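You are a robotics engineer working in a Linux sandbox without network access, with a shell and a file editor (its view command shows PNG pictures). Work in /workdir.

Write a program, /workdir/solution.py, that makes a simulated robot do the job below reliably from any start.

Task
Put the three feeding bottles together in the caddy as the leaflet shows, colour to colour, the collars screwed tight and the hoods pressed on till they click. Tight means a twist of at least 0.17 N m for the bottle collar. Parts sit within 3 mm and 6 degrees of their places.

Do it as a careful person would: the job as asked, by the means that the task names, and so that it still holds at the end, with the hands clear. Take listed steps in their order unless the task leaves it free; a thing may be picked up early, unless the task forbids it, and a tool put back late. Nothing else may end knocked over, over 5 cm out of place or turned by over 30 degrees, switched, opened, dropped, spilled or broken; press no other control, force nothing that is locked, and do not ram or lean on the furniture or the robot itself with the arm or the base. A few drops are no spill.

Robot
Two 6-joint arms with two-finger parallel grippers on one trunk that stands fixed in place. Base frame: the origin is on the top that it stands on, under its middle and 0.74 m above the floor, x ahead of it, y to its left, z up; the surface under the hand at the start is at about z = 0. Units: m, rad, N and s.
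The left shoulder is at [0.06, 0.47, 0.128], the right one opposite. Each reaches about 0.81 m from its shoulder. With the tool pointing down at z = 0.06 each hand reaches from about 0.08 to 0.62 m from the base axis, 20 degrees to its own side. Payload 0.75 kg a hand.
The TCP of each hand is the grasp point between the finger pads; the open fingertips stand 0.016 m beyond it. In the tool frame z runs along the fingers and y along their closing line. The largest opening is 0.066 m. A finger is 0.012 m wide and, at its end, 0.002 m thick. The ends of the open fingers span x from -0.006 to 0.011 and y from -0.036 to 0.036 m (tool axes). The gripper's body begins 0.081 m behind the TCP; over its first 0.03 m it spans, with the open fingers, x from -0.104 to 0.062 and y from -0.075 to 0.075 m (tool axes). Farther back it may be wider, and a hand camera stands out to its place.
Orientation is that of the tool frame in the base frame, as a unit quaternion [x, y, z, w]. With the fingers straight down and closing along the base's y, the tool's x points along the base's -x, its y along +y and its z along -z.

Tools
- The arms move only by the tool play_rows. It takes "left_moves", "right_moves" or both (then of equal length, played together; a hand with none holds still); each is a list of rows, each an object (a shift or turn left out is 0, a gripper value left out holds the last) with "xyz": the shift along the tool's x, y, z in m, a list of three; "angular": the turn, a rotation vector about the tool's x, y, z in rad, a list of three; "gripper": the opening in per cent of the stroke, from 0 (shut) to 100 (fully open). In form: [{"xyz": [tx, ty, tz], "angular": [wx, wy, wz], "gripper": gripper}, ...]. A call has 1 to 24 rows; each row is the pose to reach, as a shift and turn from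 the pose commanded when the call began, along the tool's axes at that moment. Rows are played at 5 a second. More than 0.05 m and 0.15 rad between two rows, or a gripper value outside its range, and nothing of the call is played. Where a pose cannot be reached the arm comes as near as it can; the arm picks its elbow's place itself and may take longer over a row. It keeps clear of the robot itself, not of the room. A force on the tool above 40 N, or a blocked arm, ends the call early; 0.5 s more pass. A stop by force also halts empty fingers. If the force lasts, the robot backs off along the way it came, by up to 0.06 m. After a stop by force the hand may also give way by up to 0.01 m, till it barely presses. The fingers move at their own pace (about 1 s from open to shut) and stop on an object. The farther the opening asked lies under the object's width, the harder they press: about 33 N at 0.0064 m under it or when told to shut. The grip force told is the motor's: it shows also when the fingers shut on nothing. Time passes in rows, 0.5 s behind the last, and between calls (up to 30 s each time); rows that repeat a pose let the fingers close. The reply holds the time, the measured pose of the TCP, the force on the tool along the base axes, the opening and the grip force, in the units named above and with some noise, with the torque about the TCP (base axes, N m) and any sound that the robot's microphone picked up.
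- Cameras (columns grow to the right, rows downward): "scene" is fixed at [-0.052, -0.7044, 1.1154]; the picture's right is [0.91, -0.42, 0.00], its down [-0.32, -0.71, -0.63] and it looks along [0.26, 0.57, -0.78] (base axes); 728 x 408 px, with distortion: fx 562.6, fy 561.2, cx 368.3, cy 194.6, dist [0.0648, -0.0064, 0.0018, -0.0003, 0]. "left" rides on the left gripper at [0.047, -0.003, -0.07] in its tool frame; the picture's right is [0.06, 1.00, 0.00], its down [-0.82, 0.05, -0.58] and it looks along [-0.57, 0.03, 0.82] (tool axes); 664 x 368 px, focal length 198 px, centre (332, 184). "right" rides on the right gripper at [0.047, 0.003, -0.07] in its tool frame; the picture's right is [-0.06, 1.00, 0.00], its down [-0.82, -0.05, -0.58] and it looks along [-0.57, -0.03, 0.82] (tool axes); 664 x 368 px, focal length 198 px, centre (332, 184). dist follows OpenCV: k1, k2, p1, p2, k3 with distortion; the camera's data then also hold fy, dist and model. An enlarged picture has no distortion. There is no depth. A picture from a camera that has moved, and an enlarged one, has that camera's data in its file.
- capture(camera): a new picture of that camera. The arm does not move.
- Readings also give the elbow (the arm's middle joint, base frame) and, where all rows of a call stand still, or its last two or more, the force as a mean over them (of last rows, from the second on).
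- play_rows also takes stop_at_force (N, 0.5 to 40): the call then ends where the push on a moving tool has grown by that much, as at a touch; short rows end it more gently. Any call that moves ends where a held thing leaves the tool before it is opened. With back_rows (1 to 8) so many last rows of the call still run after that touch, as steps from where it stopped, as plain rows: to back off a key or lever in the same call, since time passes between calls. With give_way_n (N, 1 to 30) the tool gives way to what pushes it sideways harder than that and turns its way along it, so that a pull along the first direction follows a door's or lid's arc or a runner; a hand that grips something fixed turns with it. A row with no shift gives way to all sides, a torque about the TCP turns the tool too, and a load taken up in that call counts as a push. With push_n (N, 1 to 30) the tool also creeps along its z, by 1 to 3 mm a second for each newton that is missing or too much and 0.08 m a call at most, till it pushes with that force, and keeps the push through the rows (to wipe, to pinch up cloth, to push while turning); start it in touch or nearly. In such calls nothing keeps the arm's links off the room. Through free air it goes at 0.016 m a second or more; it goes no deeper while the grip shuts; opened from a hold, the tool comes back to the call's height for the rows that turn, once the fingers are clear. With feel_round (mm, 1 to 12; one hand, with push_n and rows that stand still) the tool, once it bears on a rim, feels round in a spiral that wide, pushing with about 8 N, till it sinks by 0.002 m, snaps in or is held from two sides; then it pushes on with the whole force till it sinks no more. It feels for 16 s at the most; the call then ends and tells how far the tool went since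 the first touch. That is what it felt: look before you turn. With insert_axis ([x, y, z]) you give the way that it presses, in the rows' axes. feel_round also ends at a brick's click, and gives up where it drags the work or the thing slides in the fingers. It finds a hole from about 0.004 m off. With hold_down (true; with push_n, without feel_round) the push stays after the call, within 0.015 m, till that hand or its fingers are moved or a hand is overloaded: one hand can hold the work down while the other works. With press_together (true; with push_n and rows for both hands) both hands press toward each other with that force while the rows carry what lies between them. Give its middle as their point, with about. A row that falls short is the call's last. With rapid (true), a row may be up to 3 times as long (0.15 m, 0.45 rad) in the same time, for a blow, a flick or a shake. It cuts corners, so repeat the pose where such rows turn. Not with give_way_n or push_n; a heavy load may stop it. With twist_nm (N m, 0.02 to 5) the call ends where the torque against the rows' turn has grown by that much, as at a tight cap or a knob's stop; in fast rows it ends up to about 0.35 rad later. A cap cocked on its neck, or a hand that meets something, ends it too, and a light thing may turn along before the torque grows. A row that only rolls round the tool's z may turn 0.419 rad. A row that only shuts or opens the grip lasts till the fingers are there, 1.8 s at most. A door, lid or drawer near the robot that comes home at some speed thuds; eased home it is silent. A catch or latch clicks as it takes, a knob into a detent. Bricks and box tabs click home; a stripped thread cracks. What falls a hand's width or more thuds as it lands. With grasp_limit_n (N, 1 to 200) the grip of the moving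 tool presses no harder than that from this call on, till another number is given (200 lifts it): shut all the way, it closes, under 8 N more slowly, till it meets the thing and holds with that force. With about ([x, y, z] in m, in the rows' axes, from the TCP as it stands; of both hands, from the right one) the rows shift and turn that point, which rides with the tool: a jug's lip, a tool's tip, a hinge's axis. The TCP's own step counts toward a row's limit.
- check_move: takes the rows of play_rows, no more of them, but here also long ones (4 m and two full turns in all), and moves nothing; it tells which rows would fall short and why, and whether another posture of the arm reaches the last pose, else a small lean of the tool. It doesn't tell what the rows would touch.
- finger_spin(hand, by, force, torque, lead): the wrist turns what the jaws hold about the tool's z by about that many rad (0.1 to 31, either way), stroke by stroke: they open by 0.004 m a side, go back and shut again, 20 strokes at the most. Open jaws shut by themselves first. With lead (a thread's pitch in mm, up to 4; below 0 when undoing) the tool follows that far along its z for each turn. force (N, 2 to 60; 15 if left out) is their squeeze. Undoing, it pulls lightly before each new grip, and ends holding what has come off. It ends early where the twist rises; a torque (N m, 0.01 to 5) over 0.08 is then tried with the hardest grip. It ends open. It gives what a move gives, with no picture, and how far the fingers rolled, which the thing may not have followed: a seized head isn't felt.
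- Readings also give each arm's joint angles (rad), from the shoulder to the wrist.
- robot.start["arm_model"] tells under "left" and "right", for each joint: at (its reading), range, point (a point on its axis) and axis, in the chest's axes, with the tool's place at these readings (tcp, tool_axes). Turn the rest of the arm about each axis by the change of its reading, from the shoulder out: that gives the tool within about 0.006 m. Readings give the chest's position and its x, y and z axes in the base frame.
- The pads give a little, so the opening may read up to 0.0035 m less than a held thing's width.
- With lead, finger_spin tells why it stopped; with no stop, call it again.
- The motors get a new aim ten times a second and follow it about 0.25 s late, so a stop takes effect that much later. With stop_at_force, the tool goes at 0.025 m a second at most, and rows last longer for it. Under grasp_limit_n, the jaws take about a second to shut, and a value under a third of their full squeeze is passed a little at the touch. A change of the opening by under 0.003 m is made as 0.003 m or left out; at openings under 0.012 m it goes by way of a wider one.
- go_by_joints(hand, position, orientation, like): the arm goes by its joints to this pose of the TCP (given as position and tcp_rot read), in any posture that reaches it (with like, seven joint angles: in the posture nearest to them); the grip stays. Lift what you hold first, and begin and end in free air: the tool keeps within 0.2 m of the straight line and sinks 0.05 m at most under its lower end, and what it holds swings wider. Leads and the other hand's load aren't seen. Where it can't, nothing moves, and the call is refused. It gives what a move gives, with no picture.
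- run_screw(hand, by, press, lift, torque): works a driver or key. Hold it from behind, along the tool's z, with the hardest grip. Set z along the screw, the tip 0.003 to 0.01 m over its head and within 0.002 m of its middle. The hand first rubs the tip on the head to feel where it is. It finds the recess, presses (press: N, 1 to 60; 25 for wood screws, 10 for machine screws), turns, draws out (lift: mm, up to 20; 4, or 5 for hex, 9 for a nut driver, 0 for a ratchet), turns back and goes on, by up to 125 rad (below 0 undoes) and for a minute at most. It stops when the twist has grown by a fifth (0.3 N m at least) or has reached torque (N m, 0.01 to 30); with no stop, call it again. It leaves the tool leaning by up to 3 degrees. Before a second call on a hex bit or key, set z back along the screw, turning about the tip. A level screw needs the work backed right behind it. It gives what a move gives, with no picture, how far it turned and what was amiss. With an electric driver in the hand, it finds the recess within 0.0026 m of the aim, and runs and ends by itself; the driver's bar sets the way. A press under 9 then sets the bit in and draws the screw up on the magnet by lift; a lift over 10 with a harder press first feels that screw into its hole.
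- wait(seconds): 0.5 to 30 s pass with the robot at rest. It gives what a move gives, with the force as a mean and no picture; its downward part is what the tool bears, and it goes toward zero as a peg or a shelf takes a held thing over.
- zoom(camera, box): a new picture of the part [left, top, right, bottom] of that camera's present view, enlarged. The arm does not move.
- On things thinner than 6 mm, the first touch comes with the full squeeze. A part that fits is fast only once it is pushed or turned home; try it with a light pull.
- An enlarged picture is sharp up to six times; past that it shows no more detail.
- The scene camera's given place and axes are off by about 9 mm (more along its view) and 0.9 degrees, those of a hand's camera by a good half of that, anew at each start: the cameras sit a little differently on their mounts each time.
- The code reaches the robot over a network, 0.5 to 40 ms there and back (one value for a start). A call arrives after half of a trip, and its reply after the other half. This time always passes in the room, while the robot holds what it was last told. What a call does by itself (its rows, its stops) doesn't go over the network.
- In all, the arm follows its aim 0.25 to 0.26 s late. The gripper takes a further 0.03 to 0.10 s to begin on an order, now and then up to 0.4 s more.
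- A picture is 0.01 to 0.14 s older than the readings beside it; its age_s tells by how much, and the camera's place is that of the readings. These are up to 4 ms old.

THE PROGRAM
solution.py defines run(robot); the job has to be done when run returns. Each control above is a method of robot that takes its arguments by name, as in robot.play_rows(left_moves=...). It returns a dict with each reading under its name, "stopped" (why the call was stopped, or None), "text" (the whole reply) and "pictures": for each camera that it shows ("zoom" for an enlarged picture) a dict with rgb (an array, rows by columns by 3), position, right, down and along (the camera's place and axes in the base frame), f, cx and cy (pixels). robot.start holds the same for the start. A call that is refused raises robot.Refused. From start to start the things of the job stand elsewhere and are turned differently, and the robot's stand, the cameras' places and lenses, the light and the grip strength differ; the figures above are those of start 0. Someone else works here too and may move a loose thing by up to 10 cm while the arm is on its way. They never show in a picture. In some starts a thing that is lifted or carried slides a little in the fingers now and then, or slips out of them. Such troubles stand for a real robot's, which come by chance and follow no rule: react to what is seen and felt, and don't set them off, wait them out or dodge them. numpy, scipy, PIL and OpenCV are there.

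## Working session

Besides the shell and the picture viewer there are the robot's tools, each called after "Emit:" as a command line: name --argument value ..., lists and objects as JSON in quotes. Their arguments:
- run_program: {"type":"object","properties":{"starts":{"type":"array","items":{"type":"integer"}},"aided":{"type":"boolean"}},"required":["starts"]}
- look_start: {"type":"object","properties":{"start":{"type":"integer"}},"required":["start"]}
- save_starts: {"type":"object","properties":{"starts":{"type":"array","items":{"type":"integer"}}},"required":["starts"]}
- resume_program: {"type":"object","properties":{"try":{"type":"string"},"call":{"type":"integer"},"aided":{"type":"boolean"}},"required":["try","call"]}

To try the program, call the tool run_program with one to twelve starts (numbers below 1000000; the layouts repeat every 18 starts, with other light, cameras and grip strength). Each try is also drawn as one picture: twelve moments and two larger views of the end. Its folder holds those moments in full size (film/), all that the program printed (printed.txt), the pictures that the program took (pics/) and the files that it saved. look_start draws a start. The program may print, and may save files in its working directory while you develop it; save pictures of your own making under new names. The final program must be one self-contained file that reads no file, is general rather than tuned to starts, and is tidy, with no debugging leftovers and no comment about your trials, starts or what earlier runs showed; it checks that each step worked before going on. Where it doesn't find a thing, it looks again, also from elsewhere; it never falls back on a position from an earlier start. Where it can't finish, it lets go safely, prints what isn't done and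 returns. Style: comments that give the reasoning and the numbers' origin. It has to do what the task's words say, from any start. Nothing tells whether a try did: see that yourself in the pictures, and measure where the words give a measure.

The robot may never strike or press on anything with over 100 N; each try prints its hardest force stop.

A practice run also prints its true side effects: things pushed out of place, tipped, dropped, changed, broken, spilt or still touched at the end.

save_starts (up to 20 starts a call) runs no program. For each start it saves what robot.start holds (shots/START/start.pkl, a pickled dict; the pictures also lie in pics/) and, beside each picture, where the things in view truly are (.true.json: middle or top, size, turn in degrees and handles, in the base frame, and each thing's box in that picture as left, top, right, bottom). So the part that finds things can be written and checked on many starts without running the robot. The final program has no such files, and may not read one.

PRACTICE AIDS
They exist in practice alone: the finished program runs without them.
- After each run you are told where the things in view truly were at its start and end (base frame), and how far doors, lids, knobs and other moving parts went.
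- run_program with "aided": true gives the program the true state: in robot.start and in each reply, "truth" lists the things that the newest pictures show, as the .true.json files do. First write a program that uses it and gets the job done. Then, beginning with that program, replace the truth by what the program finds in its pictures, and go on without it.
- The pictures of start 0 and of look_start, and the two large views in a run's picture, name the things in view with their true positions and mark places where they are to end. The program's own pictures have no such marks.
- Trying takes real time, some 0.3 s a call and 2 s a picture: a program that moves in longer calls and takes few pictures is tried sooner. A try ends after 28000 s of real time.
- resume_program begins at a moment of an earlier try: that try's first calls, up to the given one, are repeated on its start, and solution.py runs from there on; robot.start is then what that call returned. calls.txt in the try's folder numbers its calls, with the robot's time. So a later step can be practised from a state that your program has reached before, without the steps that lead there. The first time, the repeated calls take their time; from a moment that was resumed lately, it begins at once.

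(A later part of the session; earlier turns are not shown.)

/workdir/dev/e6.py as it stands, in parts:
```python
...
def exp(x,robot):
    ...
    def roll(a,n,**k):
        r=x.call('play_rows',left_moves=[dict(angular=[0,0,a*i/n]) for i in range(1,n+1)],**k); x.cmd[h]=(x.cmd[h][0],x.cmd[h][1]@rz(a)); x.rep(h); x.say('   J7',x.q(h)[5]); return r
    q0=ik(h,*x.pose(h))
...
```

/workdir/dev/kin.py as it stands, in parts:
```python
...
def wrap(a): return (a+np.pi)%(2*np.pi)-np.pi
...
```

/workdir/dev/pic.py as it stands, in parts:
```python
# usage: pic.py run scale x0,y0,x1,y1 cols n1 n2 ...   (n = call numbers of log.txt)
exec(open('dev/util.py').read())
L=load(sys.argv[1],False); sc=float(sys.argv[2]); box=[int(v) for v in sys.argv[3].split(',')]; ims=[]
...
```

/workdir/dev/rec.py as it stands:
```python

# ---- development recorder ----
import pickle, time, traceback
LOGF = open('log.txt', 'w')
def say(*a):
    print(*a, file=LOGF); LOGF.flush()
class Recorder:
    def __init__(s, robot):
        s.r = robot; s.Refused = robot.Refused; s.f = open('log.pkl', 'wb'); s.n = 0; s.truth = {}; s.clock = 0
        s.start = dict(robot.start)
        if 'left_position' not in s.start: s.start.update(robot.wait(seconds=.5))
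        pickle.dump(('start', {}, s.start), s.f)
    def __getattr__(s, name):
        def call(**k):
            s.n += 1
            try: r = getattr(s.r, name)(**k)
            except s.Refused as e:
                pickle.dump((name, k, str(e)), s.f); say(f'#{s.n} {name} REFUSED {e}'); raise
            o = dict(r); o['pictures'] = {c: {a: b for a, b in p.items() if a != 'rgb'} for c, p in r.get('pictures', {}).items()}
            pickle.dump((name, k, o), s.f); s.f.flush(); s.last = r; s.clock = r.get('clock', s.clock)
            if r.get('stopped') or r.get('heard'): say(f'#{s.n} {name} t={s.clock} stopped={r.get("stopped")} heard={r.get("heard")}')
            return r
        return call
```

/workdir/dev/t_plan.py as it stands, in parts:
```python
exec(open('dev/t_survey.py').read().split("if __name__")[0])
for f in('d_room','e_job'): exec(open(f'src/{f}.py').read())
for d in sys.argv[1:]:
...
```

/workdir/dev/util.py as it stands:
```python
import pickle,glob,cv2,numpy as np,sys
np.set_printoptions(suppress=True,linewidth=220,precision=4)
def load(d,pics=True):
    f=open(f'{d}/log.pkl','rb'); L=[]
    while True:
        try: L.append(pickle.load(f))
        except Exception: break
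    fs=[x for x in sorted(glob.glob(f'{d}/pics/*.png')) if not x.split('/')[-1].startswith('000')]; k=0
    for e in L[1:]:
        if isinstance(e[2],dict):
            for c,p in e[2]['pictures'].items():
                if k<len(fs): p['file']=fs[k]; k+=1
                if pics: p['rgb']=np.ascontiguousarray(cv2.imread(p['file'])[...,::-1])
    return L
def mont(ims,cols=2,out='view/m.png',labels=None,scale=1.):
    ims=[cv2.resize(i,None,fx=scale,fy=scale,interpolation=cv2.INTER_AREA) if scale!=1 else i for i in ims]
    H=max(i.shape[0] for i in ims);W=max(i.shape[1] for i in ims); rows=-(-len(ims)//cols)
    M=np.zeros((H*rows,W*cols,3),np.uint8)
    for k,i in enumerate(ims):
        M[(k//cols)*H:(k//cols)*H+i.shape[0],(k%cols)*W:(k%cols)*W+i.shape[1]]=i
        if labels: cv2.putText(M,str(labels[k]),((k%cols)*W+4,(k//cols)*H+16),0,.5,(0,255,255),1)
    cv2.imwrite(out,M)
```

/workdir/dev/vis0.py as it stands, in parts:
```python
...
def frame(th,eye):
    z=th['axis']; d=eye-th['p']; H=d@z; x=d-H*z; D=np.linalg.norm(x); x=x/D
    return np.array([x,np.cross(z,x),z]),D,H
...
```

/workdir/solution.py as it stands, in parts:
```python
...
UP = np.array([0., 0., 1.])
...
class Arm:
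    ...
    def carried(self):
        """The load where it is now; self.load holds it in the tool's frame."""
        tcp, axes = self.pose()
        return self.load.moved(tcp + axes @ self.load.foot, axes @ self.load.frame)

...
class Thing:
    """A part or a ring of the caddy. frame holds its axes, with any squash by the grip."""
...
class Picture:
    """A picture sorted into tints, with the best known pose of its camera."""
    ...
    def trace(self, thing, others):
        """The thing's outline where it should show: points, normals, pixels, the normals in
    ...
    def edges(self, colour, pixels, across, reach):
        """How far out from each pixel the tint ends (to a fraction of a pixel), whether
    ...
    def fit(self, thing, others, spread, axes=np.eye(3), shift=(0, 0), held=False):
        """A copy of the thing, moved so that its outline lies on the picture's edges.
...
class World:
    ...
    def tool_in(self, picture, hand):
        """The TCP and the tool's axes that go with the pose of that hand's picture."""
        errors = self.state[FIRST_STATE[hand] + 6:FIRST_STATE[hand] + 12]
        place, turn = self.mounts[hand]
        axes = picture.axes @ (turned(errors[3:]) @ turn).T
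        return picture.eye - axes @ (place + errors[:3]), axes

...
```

View /workdir/view/m.png

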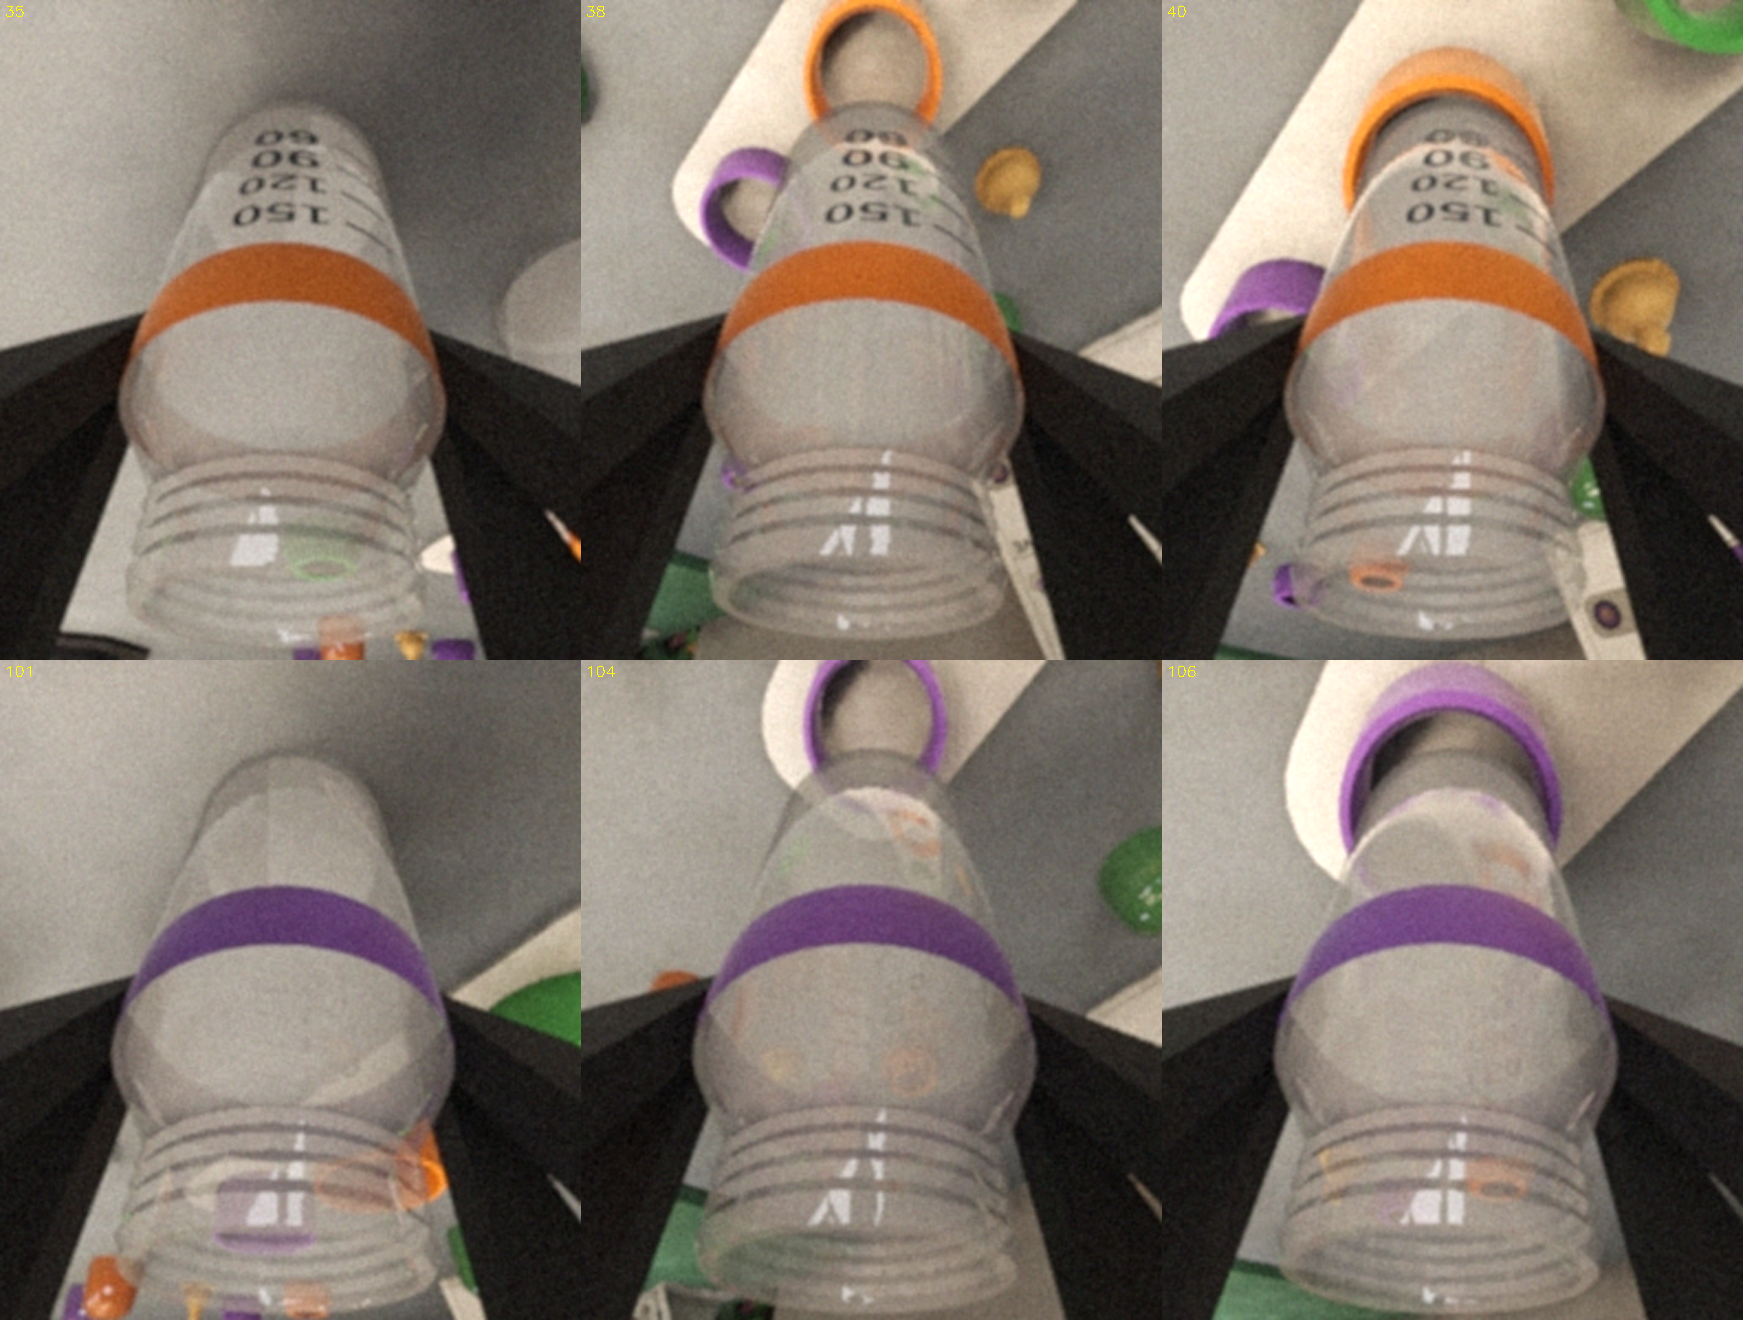

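```bash
cd /workdir && cat > dev/replay.py <<'E'
# Replays a run's replies through that run's own solution.py (or through src/), with hooks.
exec(open('dev/util.py').read())
import os,time,io,copy
class Done(BaseException): pass
class Fake:
    class Refused(Exception): pass
    def __init__(s,d,stop=1e9): s.L=load(d,False); s.start=s.L[0][2]; s.i=0; s.stop=stop
    def __getattr__(s,name):
        def call(**k):
            s.i+=1
            if s.i>=len(s.L) or s.i>s.stop: raise Done()
            n,kk,r=s.L[s.i]
            if n!=name: print('diverged at',s.i,n,name); raise Done()
            if isinstance(r,str): raise s.Refused(r)
            r=dict(r); r['pictures']={c:dict(p,rgb=np.ascontiguousarray(cv2.imread(p['file'])[...,::-1])) for c,p in r['pictures'].items()}
            return r
        return call
def replay(d,hook=None,stop=1e9,src=False):
    d=os.path.abspath(d); code=open(d+'/solution.py').read() if not src else ''.join(open(f).read() for f in sorted(glob.glob('/workdir/src/[a-z]_*.py'))+['/workdir/dev/rec.py','/workdir/dev/wrap.py'])
    fake=Fake(d,stop); os.makedirs('/tmp/rp',exist_ok=True); cwd=os.getcwd(); os.chdir('/tmp/rp'); G={'__name__':'sol'}
    try:
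        exec(compile(code,'sol','exec'),G); G['FAKE']=fake
        f=G['Job'].__init__
        def init(s,*a): f(s,*a); G['JOB']=s
        G['Job'].__init__=init
        if hook: hook(G)
        try: G['run'](fake)
        except (Done,Fake.Refused): pass
    finally: os.chdir(cwd)
    return G
E
cat > dev/mkheld.py <<'E'
# dataset of in-hand pictures: camera pose, tool pose, first load, truth
exec(open('dev/replay.py').read())
out=[]
def hook(G):
    f=G['World'].see
    def see(s,name,shot):
        pic=f(s,name,shot); arm=s.arms.get(name)
        if arm is not None and arm.load:
            tcp,axes=s.tool_in(pic,name); c=arm.carried(); t=G['_true'](s.robot,c.kind,c.foot)
            errs=[x.foot[:2]-G['_true'](s.robot,x.kind,x.foot)[1][:2] for x in pic.seen if G['_true'](s.robot,x.kind,x.foot)]
            out.append(dict(n=s.robot.n,shot={k:v for k,v in shot.items() if k!='rgb'},eye=pic.eye,axes=pic.axes,tcp=tcp,tool=axes,kind=c.kind,colour=c.colour,foot=arm.load.foot,frame=arm.load.frame,gap=arm.gap,
                true=t and (t[1],t[2]['tilt']),maperr=np.median(errs,0) if errs else None,things=[(x.kind,x.colour,x.foot) for x in s.things]))
        return pic
    G['World'].see=see
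d=sys.argv[1]; replay(d,hook); pickle.dump(out,open(d+'/held.pkl','wb')); print(len(out))
E
time python dev/mkheld.py runs/017_start0
cat > dev/t_held.py <<'E'
exec(open('dev/util.py').read())
for f in('a_arm','b_see'): exec(open(f'src/{f}.py').read())
H={h['n']:h for h in pickle.load(open(sys.argv[1]+'/held.pkl','rb'))}; ims=[]
for n in map(int,sys.argv[2:]):
    h=H[n]; shot=dict(h['shot'],rgb=cv2.imread(h['shot']['file'])[...,::-1]); pic=Picture(shot,h['eye'],h['axes']); ax=h['tool']
    level=np.c_[np.cross(ax[:,1],UP),ax[:,1],UP]; k=Thing(h['kind'],h['colour'],h['tcp']+ax@h['foot'],ax@h['frame'])
    im=cv2.resize(np.clip(shot['rgb'][...,::-1]*1.25,0,255).astype(np.uint8),None,fx=4,fy=4,interpolation=cv2.INTER_CUBIC)
    for sp,col in(([.002,.001,.002]+[1e-4]*3+[.02],(0,255,0)),([.002,.001,.002]+[1e-4]*4,(255,255,0)),([.015,.002,.01,.015,.1,1e-4,.03],(0,0,255))):
        f=pic.fit(k,[],sp,level,held=True); print(n,((f.foot-k.foot)@level*1e3).round(1),(level.T@f.frame@np.linalg.inv(k.frame)@level).round(3)[[0,1,1],[2,2,1]],round(f.support,2),f.count,'known scale',np.linalg.svd(k.frame)[1])
        pts,_,px,ac,_,_=pic.trace(f,[]); off,found,black=pic.edges(f.colour,px,ac,2)
        for p in px: cv2.circle(im,tuple(np.rint((p+.5)*4-.5).astype(int).tolist()),1,col,-1)
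    ims.append(im[300:800,950:1700])
mont(ims,2)
E
python dev/t_held.py runs/017_start0 35 38 101 104
```

```text
the orange bottle does not go in
73
35 [-0.  -2.2  0.3] [-0.     0.002  1.027] 1.0 50 known scale [1.     1.     0.9981]
35 [-1.4 -2.3  2.3] [-0.     0.002  1.   ] 1.0 52 known scale [1.     1.     0.9981]
35 [ 2.6 -2.   5.5] [-0.066 -0.002  0.982] 1.0 50 known scale [1.     1.     0.9981]
38 [ 0.4  0.1 -1. ] [-0.     0.003  0.998] 1.0 50 known scale [1.0252 1.     1.    ]
38 [ 0.5  0.1 -1.1] [-0.     0.003  1.   ] 1.0 50 known scale [1.0252 1.     1.    ]
38 [2.6 0.5 2.9] [-0.052 -0.002  0.963] 1.0 50 known scale [1.0252 1.     1.    ]
101 [ 0.4 -2.5  0.1] [-0.     0.001  1.026] 1.0 47 known scale [1.     1.     0.9981]
101 [-0.7 -2.5  2. ] [-0.     0.001  1.   ] 1.0 47 known scale [1.     1.     0.9981]
101 [ 1.8 -2.   3. ] [-0.035 -0.006  0.998] 1.0 47 known scale [1.     1.     0.9981]
104 [-0.   0.2  0.1] [-0.    -0.002  1.003] 0.98 46 known scale [1.0235 1.     1.    ]
104 [-0.2  0.2  0.3] [-0.    -0.002  1.   ] 0.98 46 known scale [1.0235 1.     1.    ]
104 [1.9 0.  4.1] [-0.048  0.     0.971] 0.98 46 known scale [1.0235 1.     1.    ]
real	1m30.582s
user	1m30.694s
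sys	0m0.324s
```

View /workdir/view/m.png

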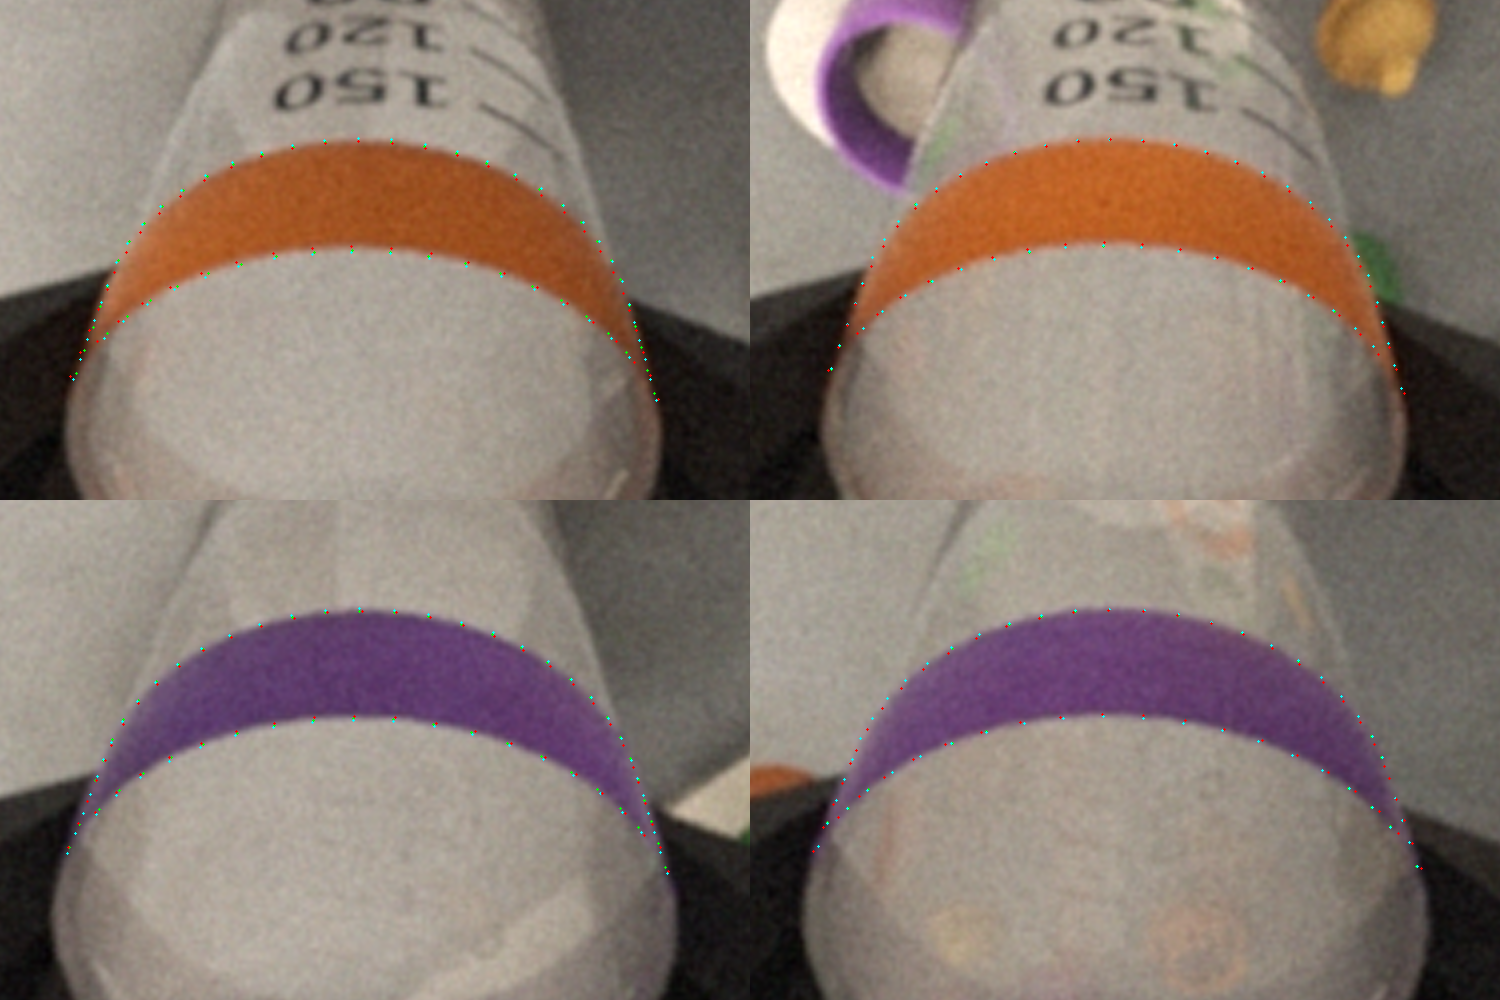

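```bash
cd /workdir && cat > /tmp/a.py <<'E'
exec(open('dev/replay.py').read())
L=load('runs/017_start0',False)
for r in L[290][1]['left_moves']: print(np.round(r['xyz'],3),np.round(r['angular'],3))
import cProfile,pstats
p=cProfile.Profile(); p.enable(); replay('runs/017_start0',stop=130); p.disable()
pstats.Stats(p).sort_stats('cumtime').print_stats(32)
E
python /tmp/a.py | cut -c1-150 | grep -v "^$" | head -60; nproc; python -c "import numpy; numpy.show_config()" | grep -i -m3 "blas\|name"
```

```text
[ 0.001 -0.002 -0.006] [-0.033 -0.003  0.01 ]
[ 0.007 -0.001  0.016] [-0.031 -0.009  0.011]
[0.018 0.001 0.045] [-0.03  -0.01   0.012]
[0.035 0.003 0.094] [ 0.005 -0.    -0.002]
[0.043 0.004 0.116] [ 0.006 -0.001 -0.002]
[0.047 0.005 0.125] [ 0.005 -0.002 -0.004]
[0.047 0.005 0.125] [ 0.005 -0.002 -0.004]
[0.047 0.005 0.125] [ 0.005 -0.002 -0.004]
the orange bottle does not go in
         19325223 function calls (19312135 primitive calls) in 57.528 seconds
   Ordered by: cumulative time
   List reduced from 2012 to 32 due to restriction <32>
   ncalls  tottime  percall  cumtime  percall filename:lineno(function)
        1    0.000    0.000   57.531   57.531 <string>:18(replay)
        1    0.000    0.000   56.883   56.883 sol:1401(run)
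        1    0.000    0.000   56.878   56.878 sol:1319(run)
        1    0.000    0.000   56.876   56.876 sol:1295(assemble)
     88/7    0.003    0.000   55.327    7.904 sol:1360(g)
       50    0.013    0.000   52.674    1.053 sol:677(see)
       47    0.002    0.000   50.391    1.072 sol:973(look)
        3    0.000    0.000   42.135   14.045 sol:1260(add_part)
     9184    2.863    0.000   37.303    0.004 sol:424(trace)
     2466    1.335    0.001   35.167    0.014 sol:487(fit)
        2    0.001    0.000   33.816   16.908 sol:1169(put)
       50    0.100    0.002   33.368    0.667 sol:720(discover)
      421    0.107    0.000   32.212    0.077 sol:753(identify)
        7    0.002    0.000   29.332    4.190 sol:1154(line_up)
       57    0.043    0.001   17.843    0.313 sol:706(follow)
    49910    8.808    0.000   14.040    0.000 sol:311(blocks)
     2436    1.303    0.001   13.605    0.006 sol:450(slide)
        1    0.000    0.000   13.338   13.338 sol:988(survey)
     9184    4.008    0.000    8.277    0.001 sol:334(outline)
        3    0.001    0.000    6.770    2.257 sol:1092(take)
     6555    1.585    0.000    3.931    0.001 sol:466(edges)
    18254    1.261    0.000    3.151    0.000 sol:416(at)
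   384578    2.610    0.000    2.610    0.000 {method 'reduce' of 'numpy.ufunc' objects}
     1761    0.117    0.000    2.032    0.001 sol:877(clearance)
        1    0.001    0.001    2.009    2.009 sol:979(look_from_afar)
2
      "name": "gcc",
      "name": "cython",
      "name": "gcc",
numpy/__config__.py:155: UserWarning: Install `pyyaml` for better output
  warnings.warn("Install `pyyaml` for better output", stacklevel=1)
```

```bash
cd /workdir && cat > /tmp/a.py <<'E'
exec(open('dev/util.py').read())
for f in('a_arm','b_see'): exec(open(f'src/{f}.py').read())
H=pickle.load(open('runs/017_start0/held.pkl','rb')); prev=None; base=None; o=''
for i,h in enumerate(H):
    shot=dict(h['shot'],rgb=cv2.imread(h['shot']['file'])[...,::-1]); pic=Picture(shot,h['eye'],h['axes']); ax=h['tool']
    if prev is None or h['n']-prev['n']>8 or h['kind']!=prev['kind']:
        nx=H[i+1]; base=(nx['foot'],nx['frame']); print(o); o=f"{h['n']} {h['colour']} {h['kind']}:"
    k=Thing(h['kind'],h['colour'],h['tcp']+ax@base[0],ax@base[1]); pts,_,px,ac,_,_=pic.trace(k,[]); off,found,black=pic.edges(k.colour,px,ac,3)
    o+=f" {found.mean():.1f}/{np.median(off[found]):.1f}/{np.percentile(np.abs(off[found]-np.median(off[found])),75):.2f}"; prev=h
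print(o)
E
python /tmp/a.py
```

```text
35 orange bottle: 1.0/-0.2/0.50 1.0/-0.2/1.00 1.0/-0.4/0.83 1.0/-0.5/0.79 1.0/-0.2/0.96 1.0/-0.7/0.89 1.0/-0.6/0.68 1.0/-0.6/0.79 1.0/-0.7/0.66 1.0/-0.6/0.65 1.0/-0.6/0.61 1.0/-0.7/0.65 1.0/-0.7/0.73 1.0/-0.6/0.68 1.0/-0.8/1.00 1.0/-0.5/1.05 1.0/-0.6/1.09 1.0/-0.7/1.06 1.0/-0.7/1.31 1.0/-0.8/1.50 1.0/-0.8/1.50 0.7/-1.8/3.62 0.9/-1.7/3.34
101 purple bottle: 0.9/-0.2/0.46 0.9/-0.1/0.61 1.0/-0.1/0.67 1.0/-0.1/0.74 1.0/-0.1/0.69 1.0/-0.1/0.87 1.0/-0.2/0.81 1.0/-0.1/0.73 1.0/-0.1/0.75
131 green bottle: 1.0/-0.2/0.45 0.9/-0.2/0.44 0.9/-0.2/0.40 1.0/-0.2/0.50 1.0/-0.2/0.50
153 orange bottle: 1.0/-0.2/0.50 1.0/0.0/0.77 1.0/0.1/1.24 1.0/0.1/1.34 1.0/0.2/1.41 1.0/0.2/1.50
176 blue vent: 1.0/-0.2/0.32 1.0/-0.2/0.50 1.0/-0.2/0.50 1.0/-0.2/0.50
196 blue vent: 1.0/-0.2/0.45 1.0/-0.2/0.48 1.0/-0.2/0.50 1.0/-0.6/0.41 1.0/-0.2/0.50 1.0/-0.2/0.50 1.0/-0.2/0.50
221 blue vent: 1.0/-0.2/0.39 1.0/-0.2/0.55 1.0/-0.2/0.50 1.0/-0.2/0.50 1.0/-0.2/0.50 1.0/-0.2/0.50 1.0/-0.2/0.77
246 orange teat: 0.8/-0.7/0.53 0.9/-0.0/0.72 0.9/0.1/0.66 0.9/0.1/0.66 0.9/0.2/0.58 0.9/0.1/0.69 0.9/0.2/0.51
271 orange teat: 1.0/-0.3/0.43 0.8/-0.2/0.80 0.8/-0.1/0.91 0.8/-0.2/0.90 0.8/-0.1/0.85
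```

```bash
cd /workdir && cat > /tmp/a.py <<'E'
exec(open('dev/util.py').read())
for f in('a_arm','b_see'): exec(open(f'src/{f}.py').read())
H=pickle.load(open('runs/017_start0/held.pkl','rb')); prev=None; base=None; o=''
for i,h in enumerate(H):
    shot=dict(h['shot'],rgb=cv2.imread(h['shot']['file'])[...,::-1]); pic=Picture(shot,h['eye'],h['axes']); ax=h['tool']
    if prev is None or h['n']-prev['n']>8 or h['kind']!=prev['kind']:
        nx=H[i+1]; print(o); o=f"{h['n']} {h['colour']} {h['kind']}:"
        k=Thing(h['kind'],h['colour'],h['tcp']+ax@nx['foot'],ax@nx['frame']); pts,_,px,ac,_,_=pic.trace(k,[]); off0,f0,_=pic.edges(k.colour,px,ac,3)
    off,found,black=pic.edges(k.colour,px,ac,3); found&=f0; d=(off-off0)[found]
    o+=f" {found.mean():.1f}/{np.median(d):.1f}/{np.percentile(np.abs(d),75):.2f}"; prev=h
print(o)
print([ (h['n'],((h['eye']-h['tcp'])@h['tool']*1e3).round(1).tolist()) for h in H[::6]])
E
python /tmp/a.py
```

```text
35 orange bottle: 1.0/0.0/0.00 1.0/-0.3/0.85 1.0/-0.2/0.68 1.0/-0.3/0.79 1.0/-0.2/0.80 1.0/-0.2/0.57 1.0/-0.2/0.81 1.0/-0.1/0.81 1.0/-0.2/0.72 1.0/-0.2/0.51 1.0/-0.1/0.51 1.0/-0.2/0.72 1.0/-0.1/0.59 1.0/-0.2/0.55 1.0/-0.1/0.64 1.0/-0.1/0.50 1.0/-0.1/0.56 1.0/-0.2/0.51 1.0/-0.2/0.56 1.0/-0.1/0.57 1.0/-0.1/0.57 1.0/-0.2/0.76 1.0/-0.3/0.92
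101 purple bottle: 0.9/0.0/0.00 0.9/0.1/0.50 0.9/0.1/0.51 0.9/0.1/0.54 0.9/0.0/0.70 0.9/0.1/0.55 0.9/0.0/0.58 0.9/0.1/0.54 0.9/0.2/0.71
131 green bottle: 1.0/0.0/0.00 0.9/-0.0/0.31 0.9/0.0/0.38 1.0/-0.1/0.45 1.0/-0.0/0.42
153 orange bottle: 1.0/0.0/0.00 1.0/0.0/0.20 1.0/0.0/0.26 1.0/0.0/0.17 1.0/0.0/0.21 1.0/0.0/0.16
176 blue vent: 1.0/0.0/0.00 1.0/-0.1/0.50 1.0/-0.1/0.50 1.0/-0.2/0.50
196 blue vent: 1.0/0.0/0.00 1.0/-0.0/0.50 1.0/-0.3/0.55 1.0/-0.4/0.55 1.0/-0.1/0.55 1.0/-0.3/0.50 1.0/-0.3/0.57
221 blue vent: 1.0/0.0/0.00 1.0/0.0/0.60 1.0/-0.1/0.53 1.0/-0.1/0.54 1.0/-0.0/0.50 1.0/-0.0/0.50 1.0/-0.1/0.56
246 orange teat: 0.8/0.0/0.00 0.8/0.9/1.36 0.8/0.8/1.50 0.8/0.9/1.50 0.8/0.8/1.40 0.8/0.8/1.46 0.8/0.9/1.50
271 orange teat: 1.0/0.0/0.00 0.8/0.2/0.50 0.8/0.3/0.55 0.8/0.3/0.50 0.8/0.3/0.52
[(35, [43.7, -3.2, -63.3]), (48, [43.5, -3.5, -63.2]), (64, [43.4, -3.6, -63.1]), (80, [43.1, -3.8, -63.2]), (104, [43.0, -3.7, -63.0]), (116, [43.0, -3.6, -63.1]), (140, [42.6, -3.1, -63.0]), (164, [43.1, -3.3, -62.6]), (199, [43.0, -3.2, -62.7]), (221, [42.7, -3.2, -62.9]), (234, [42.6, -3.2, -63.0]), (257, [42.6, -3.1, -63.0]), (280, [49.5, 3.3, -74.7])]
```

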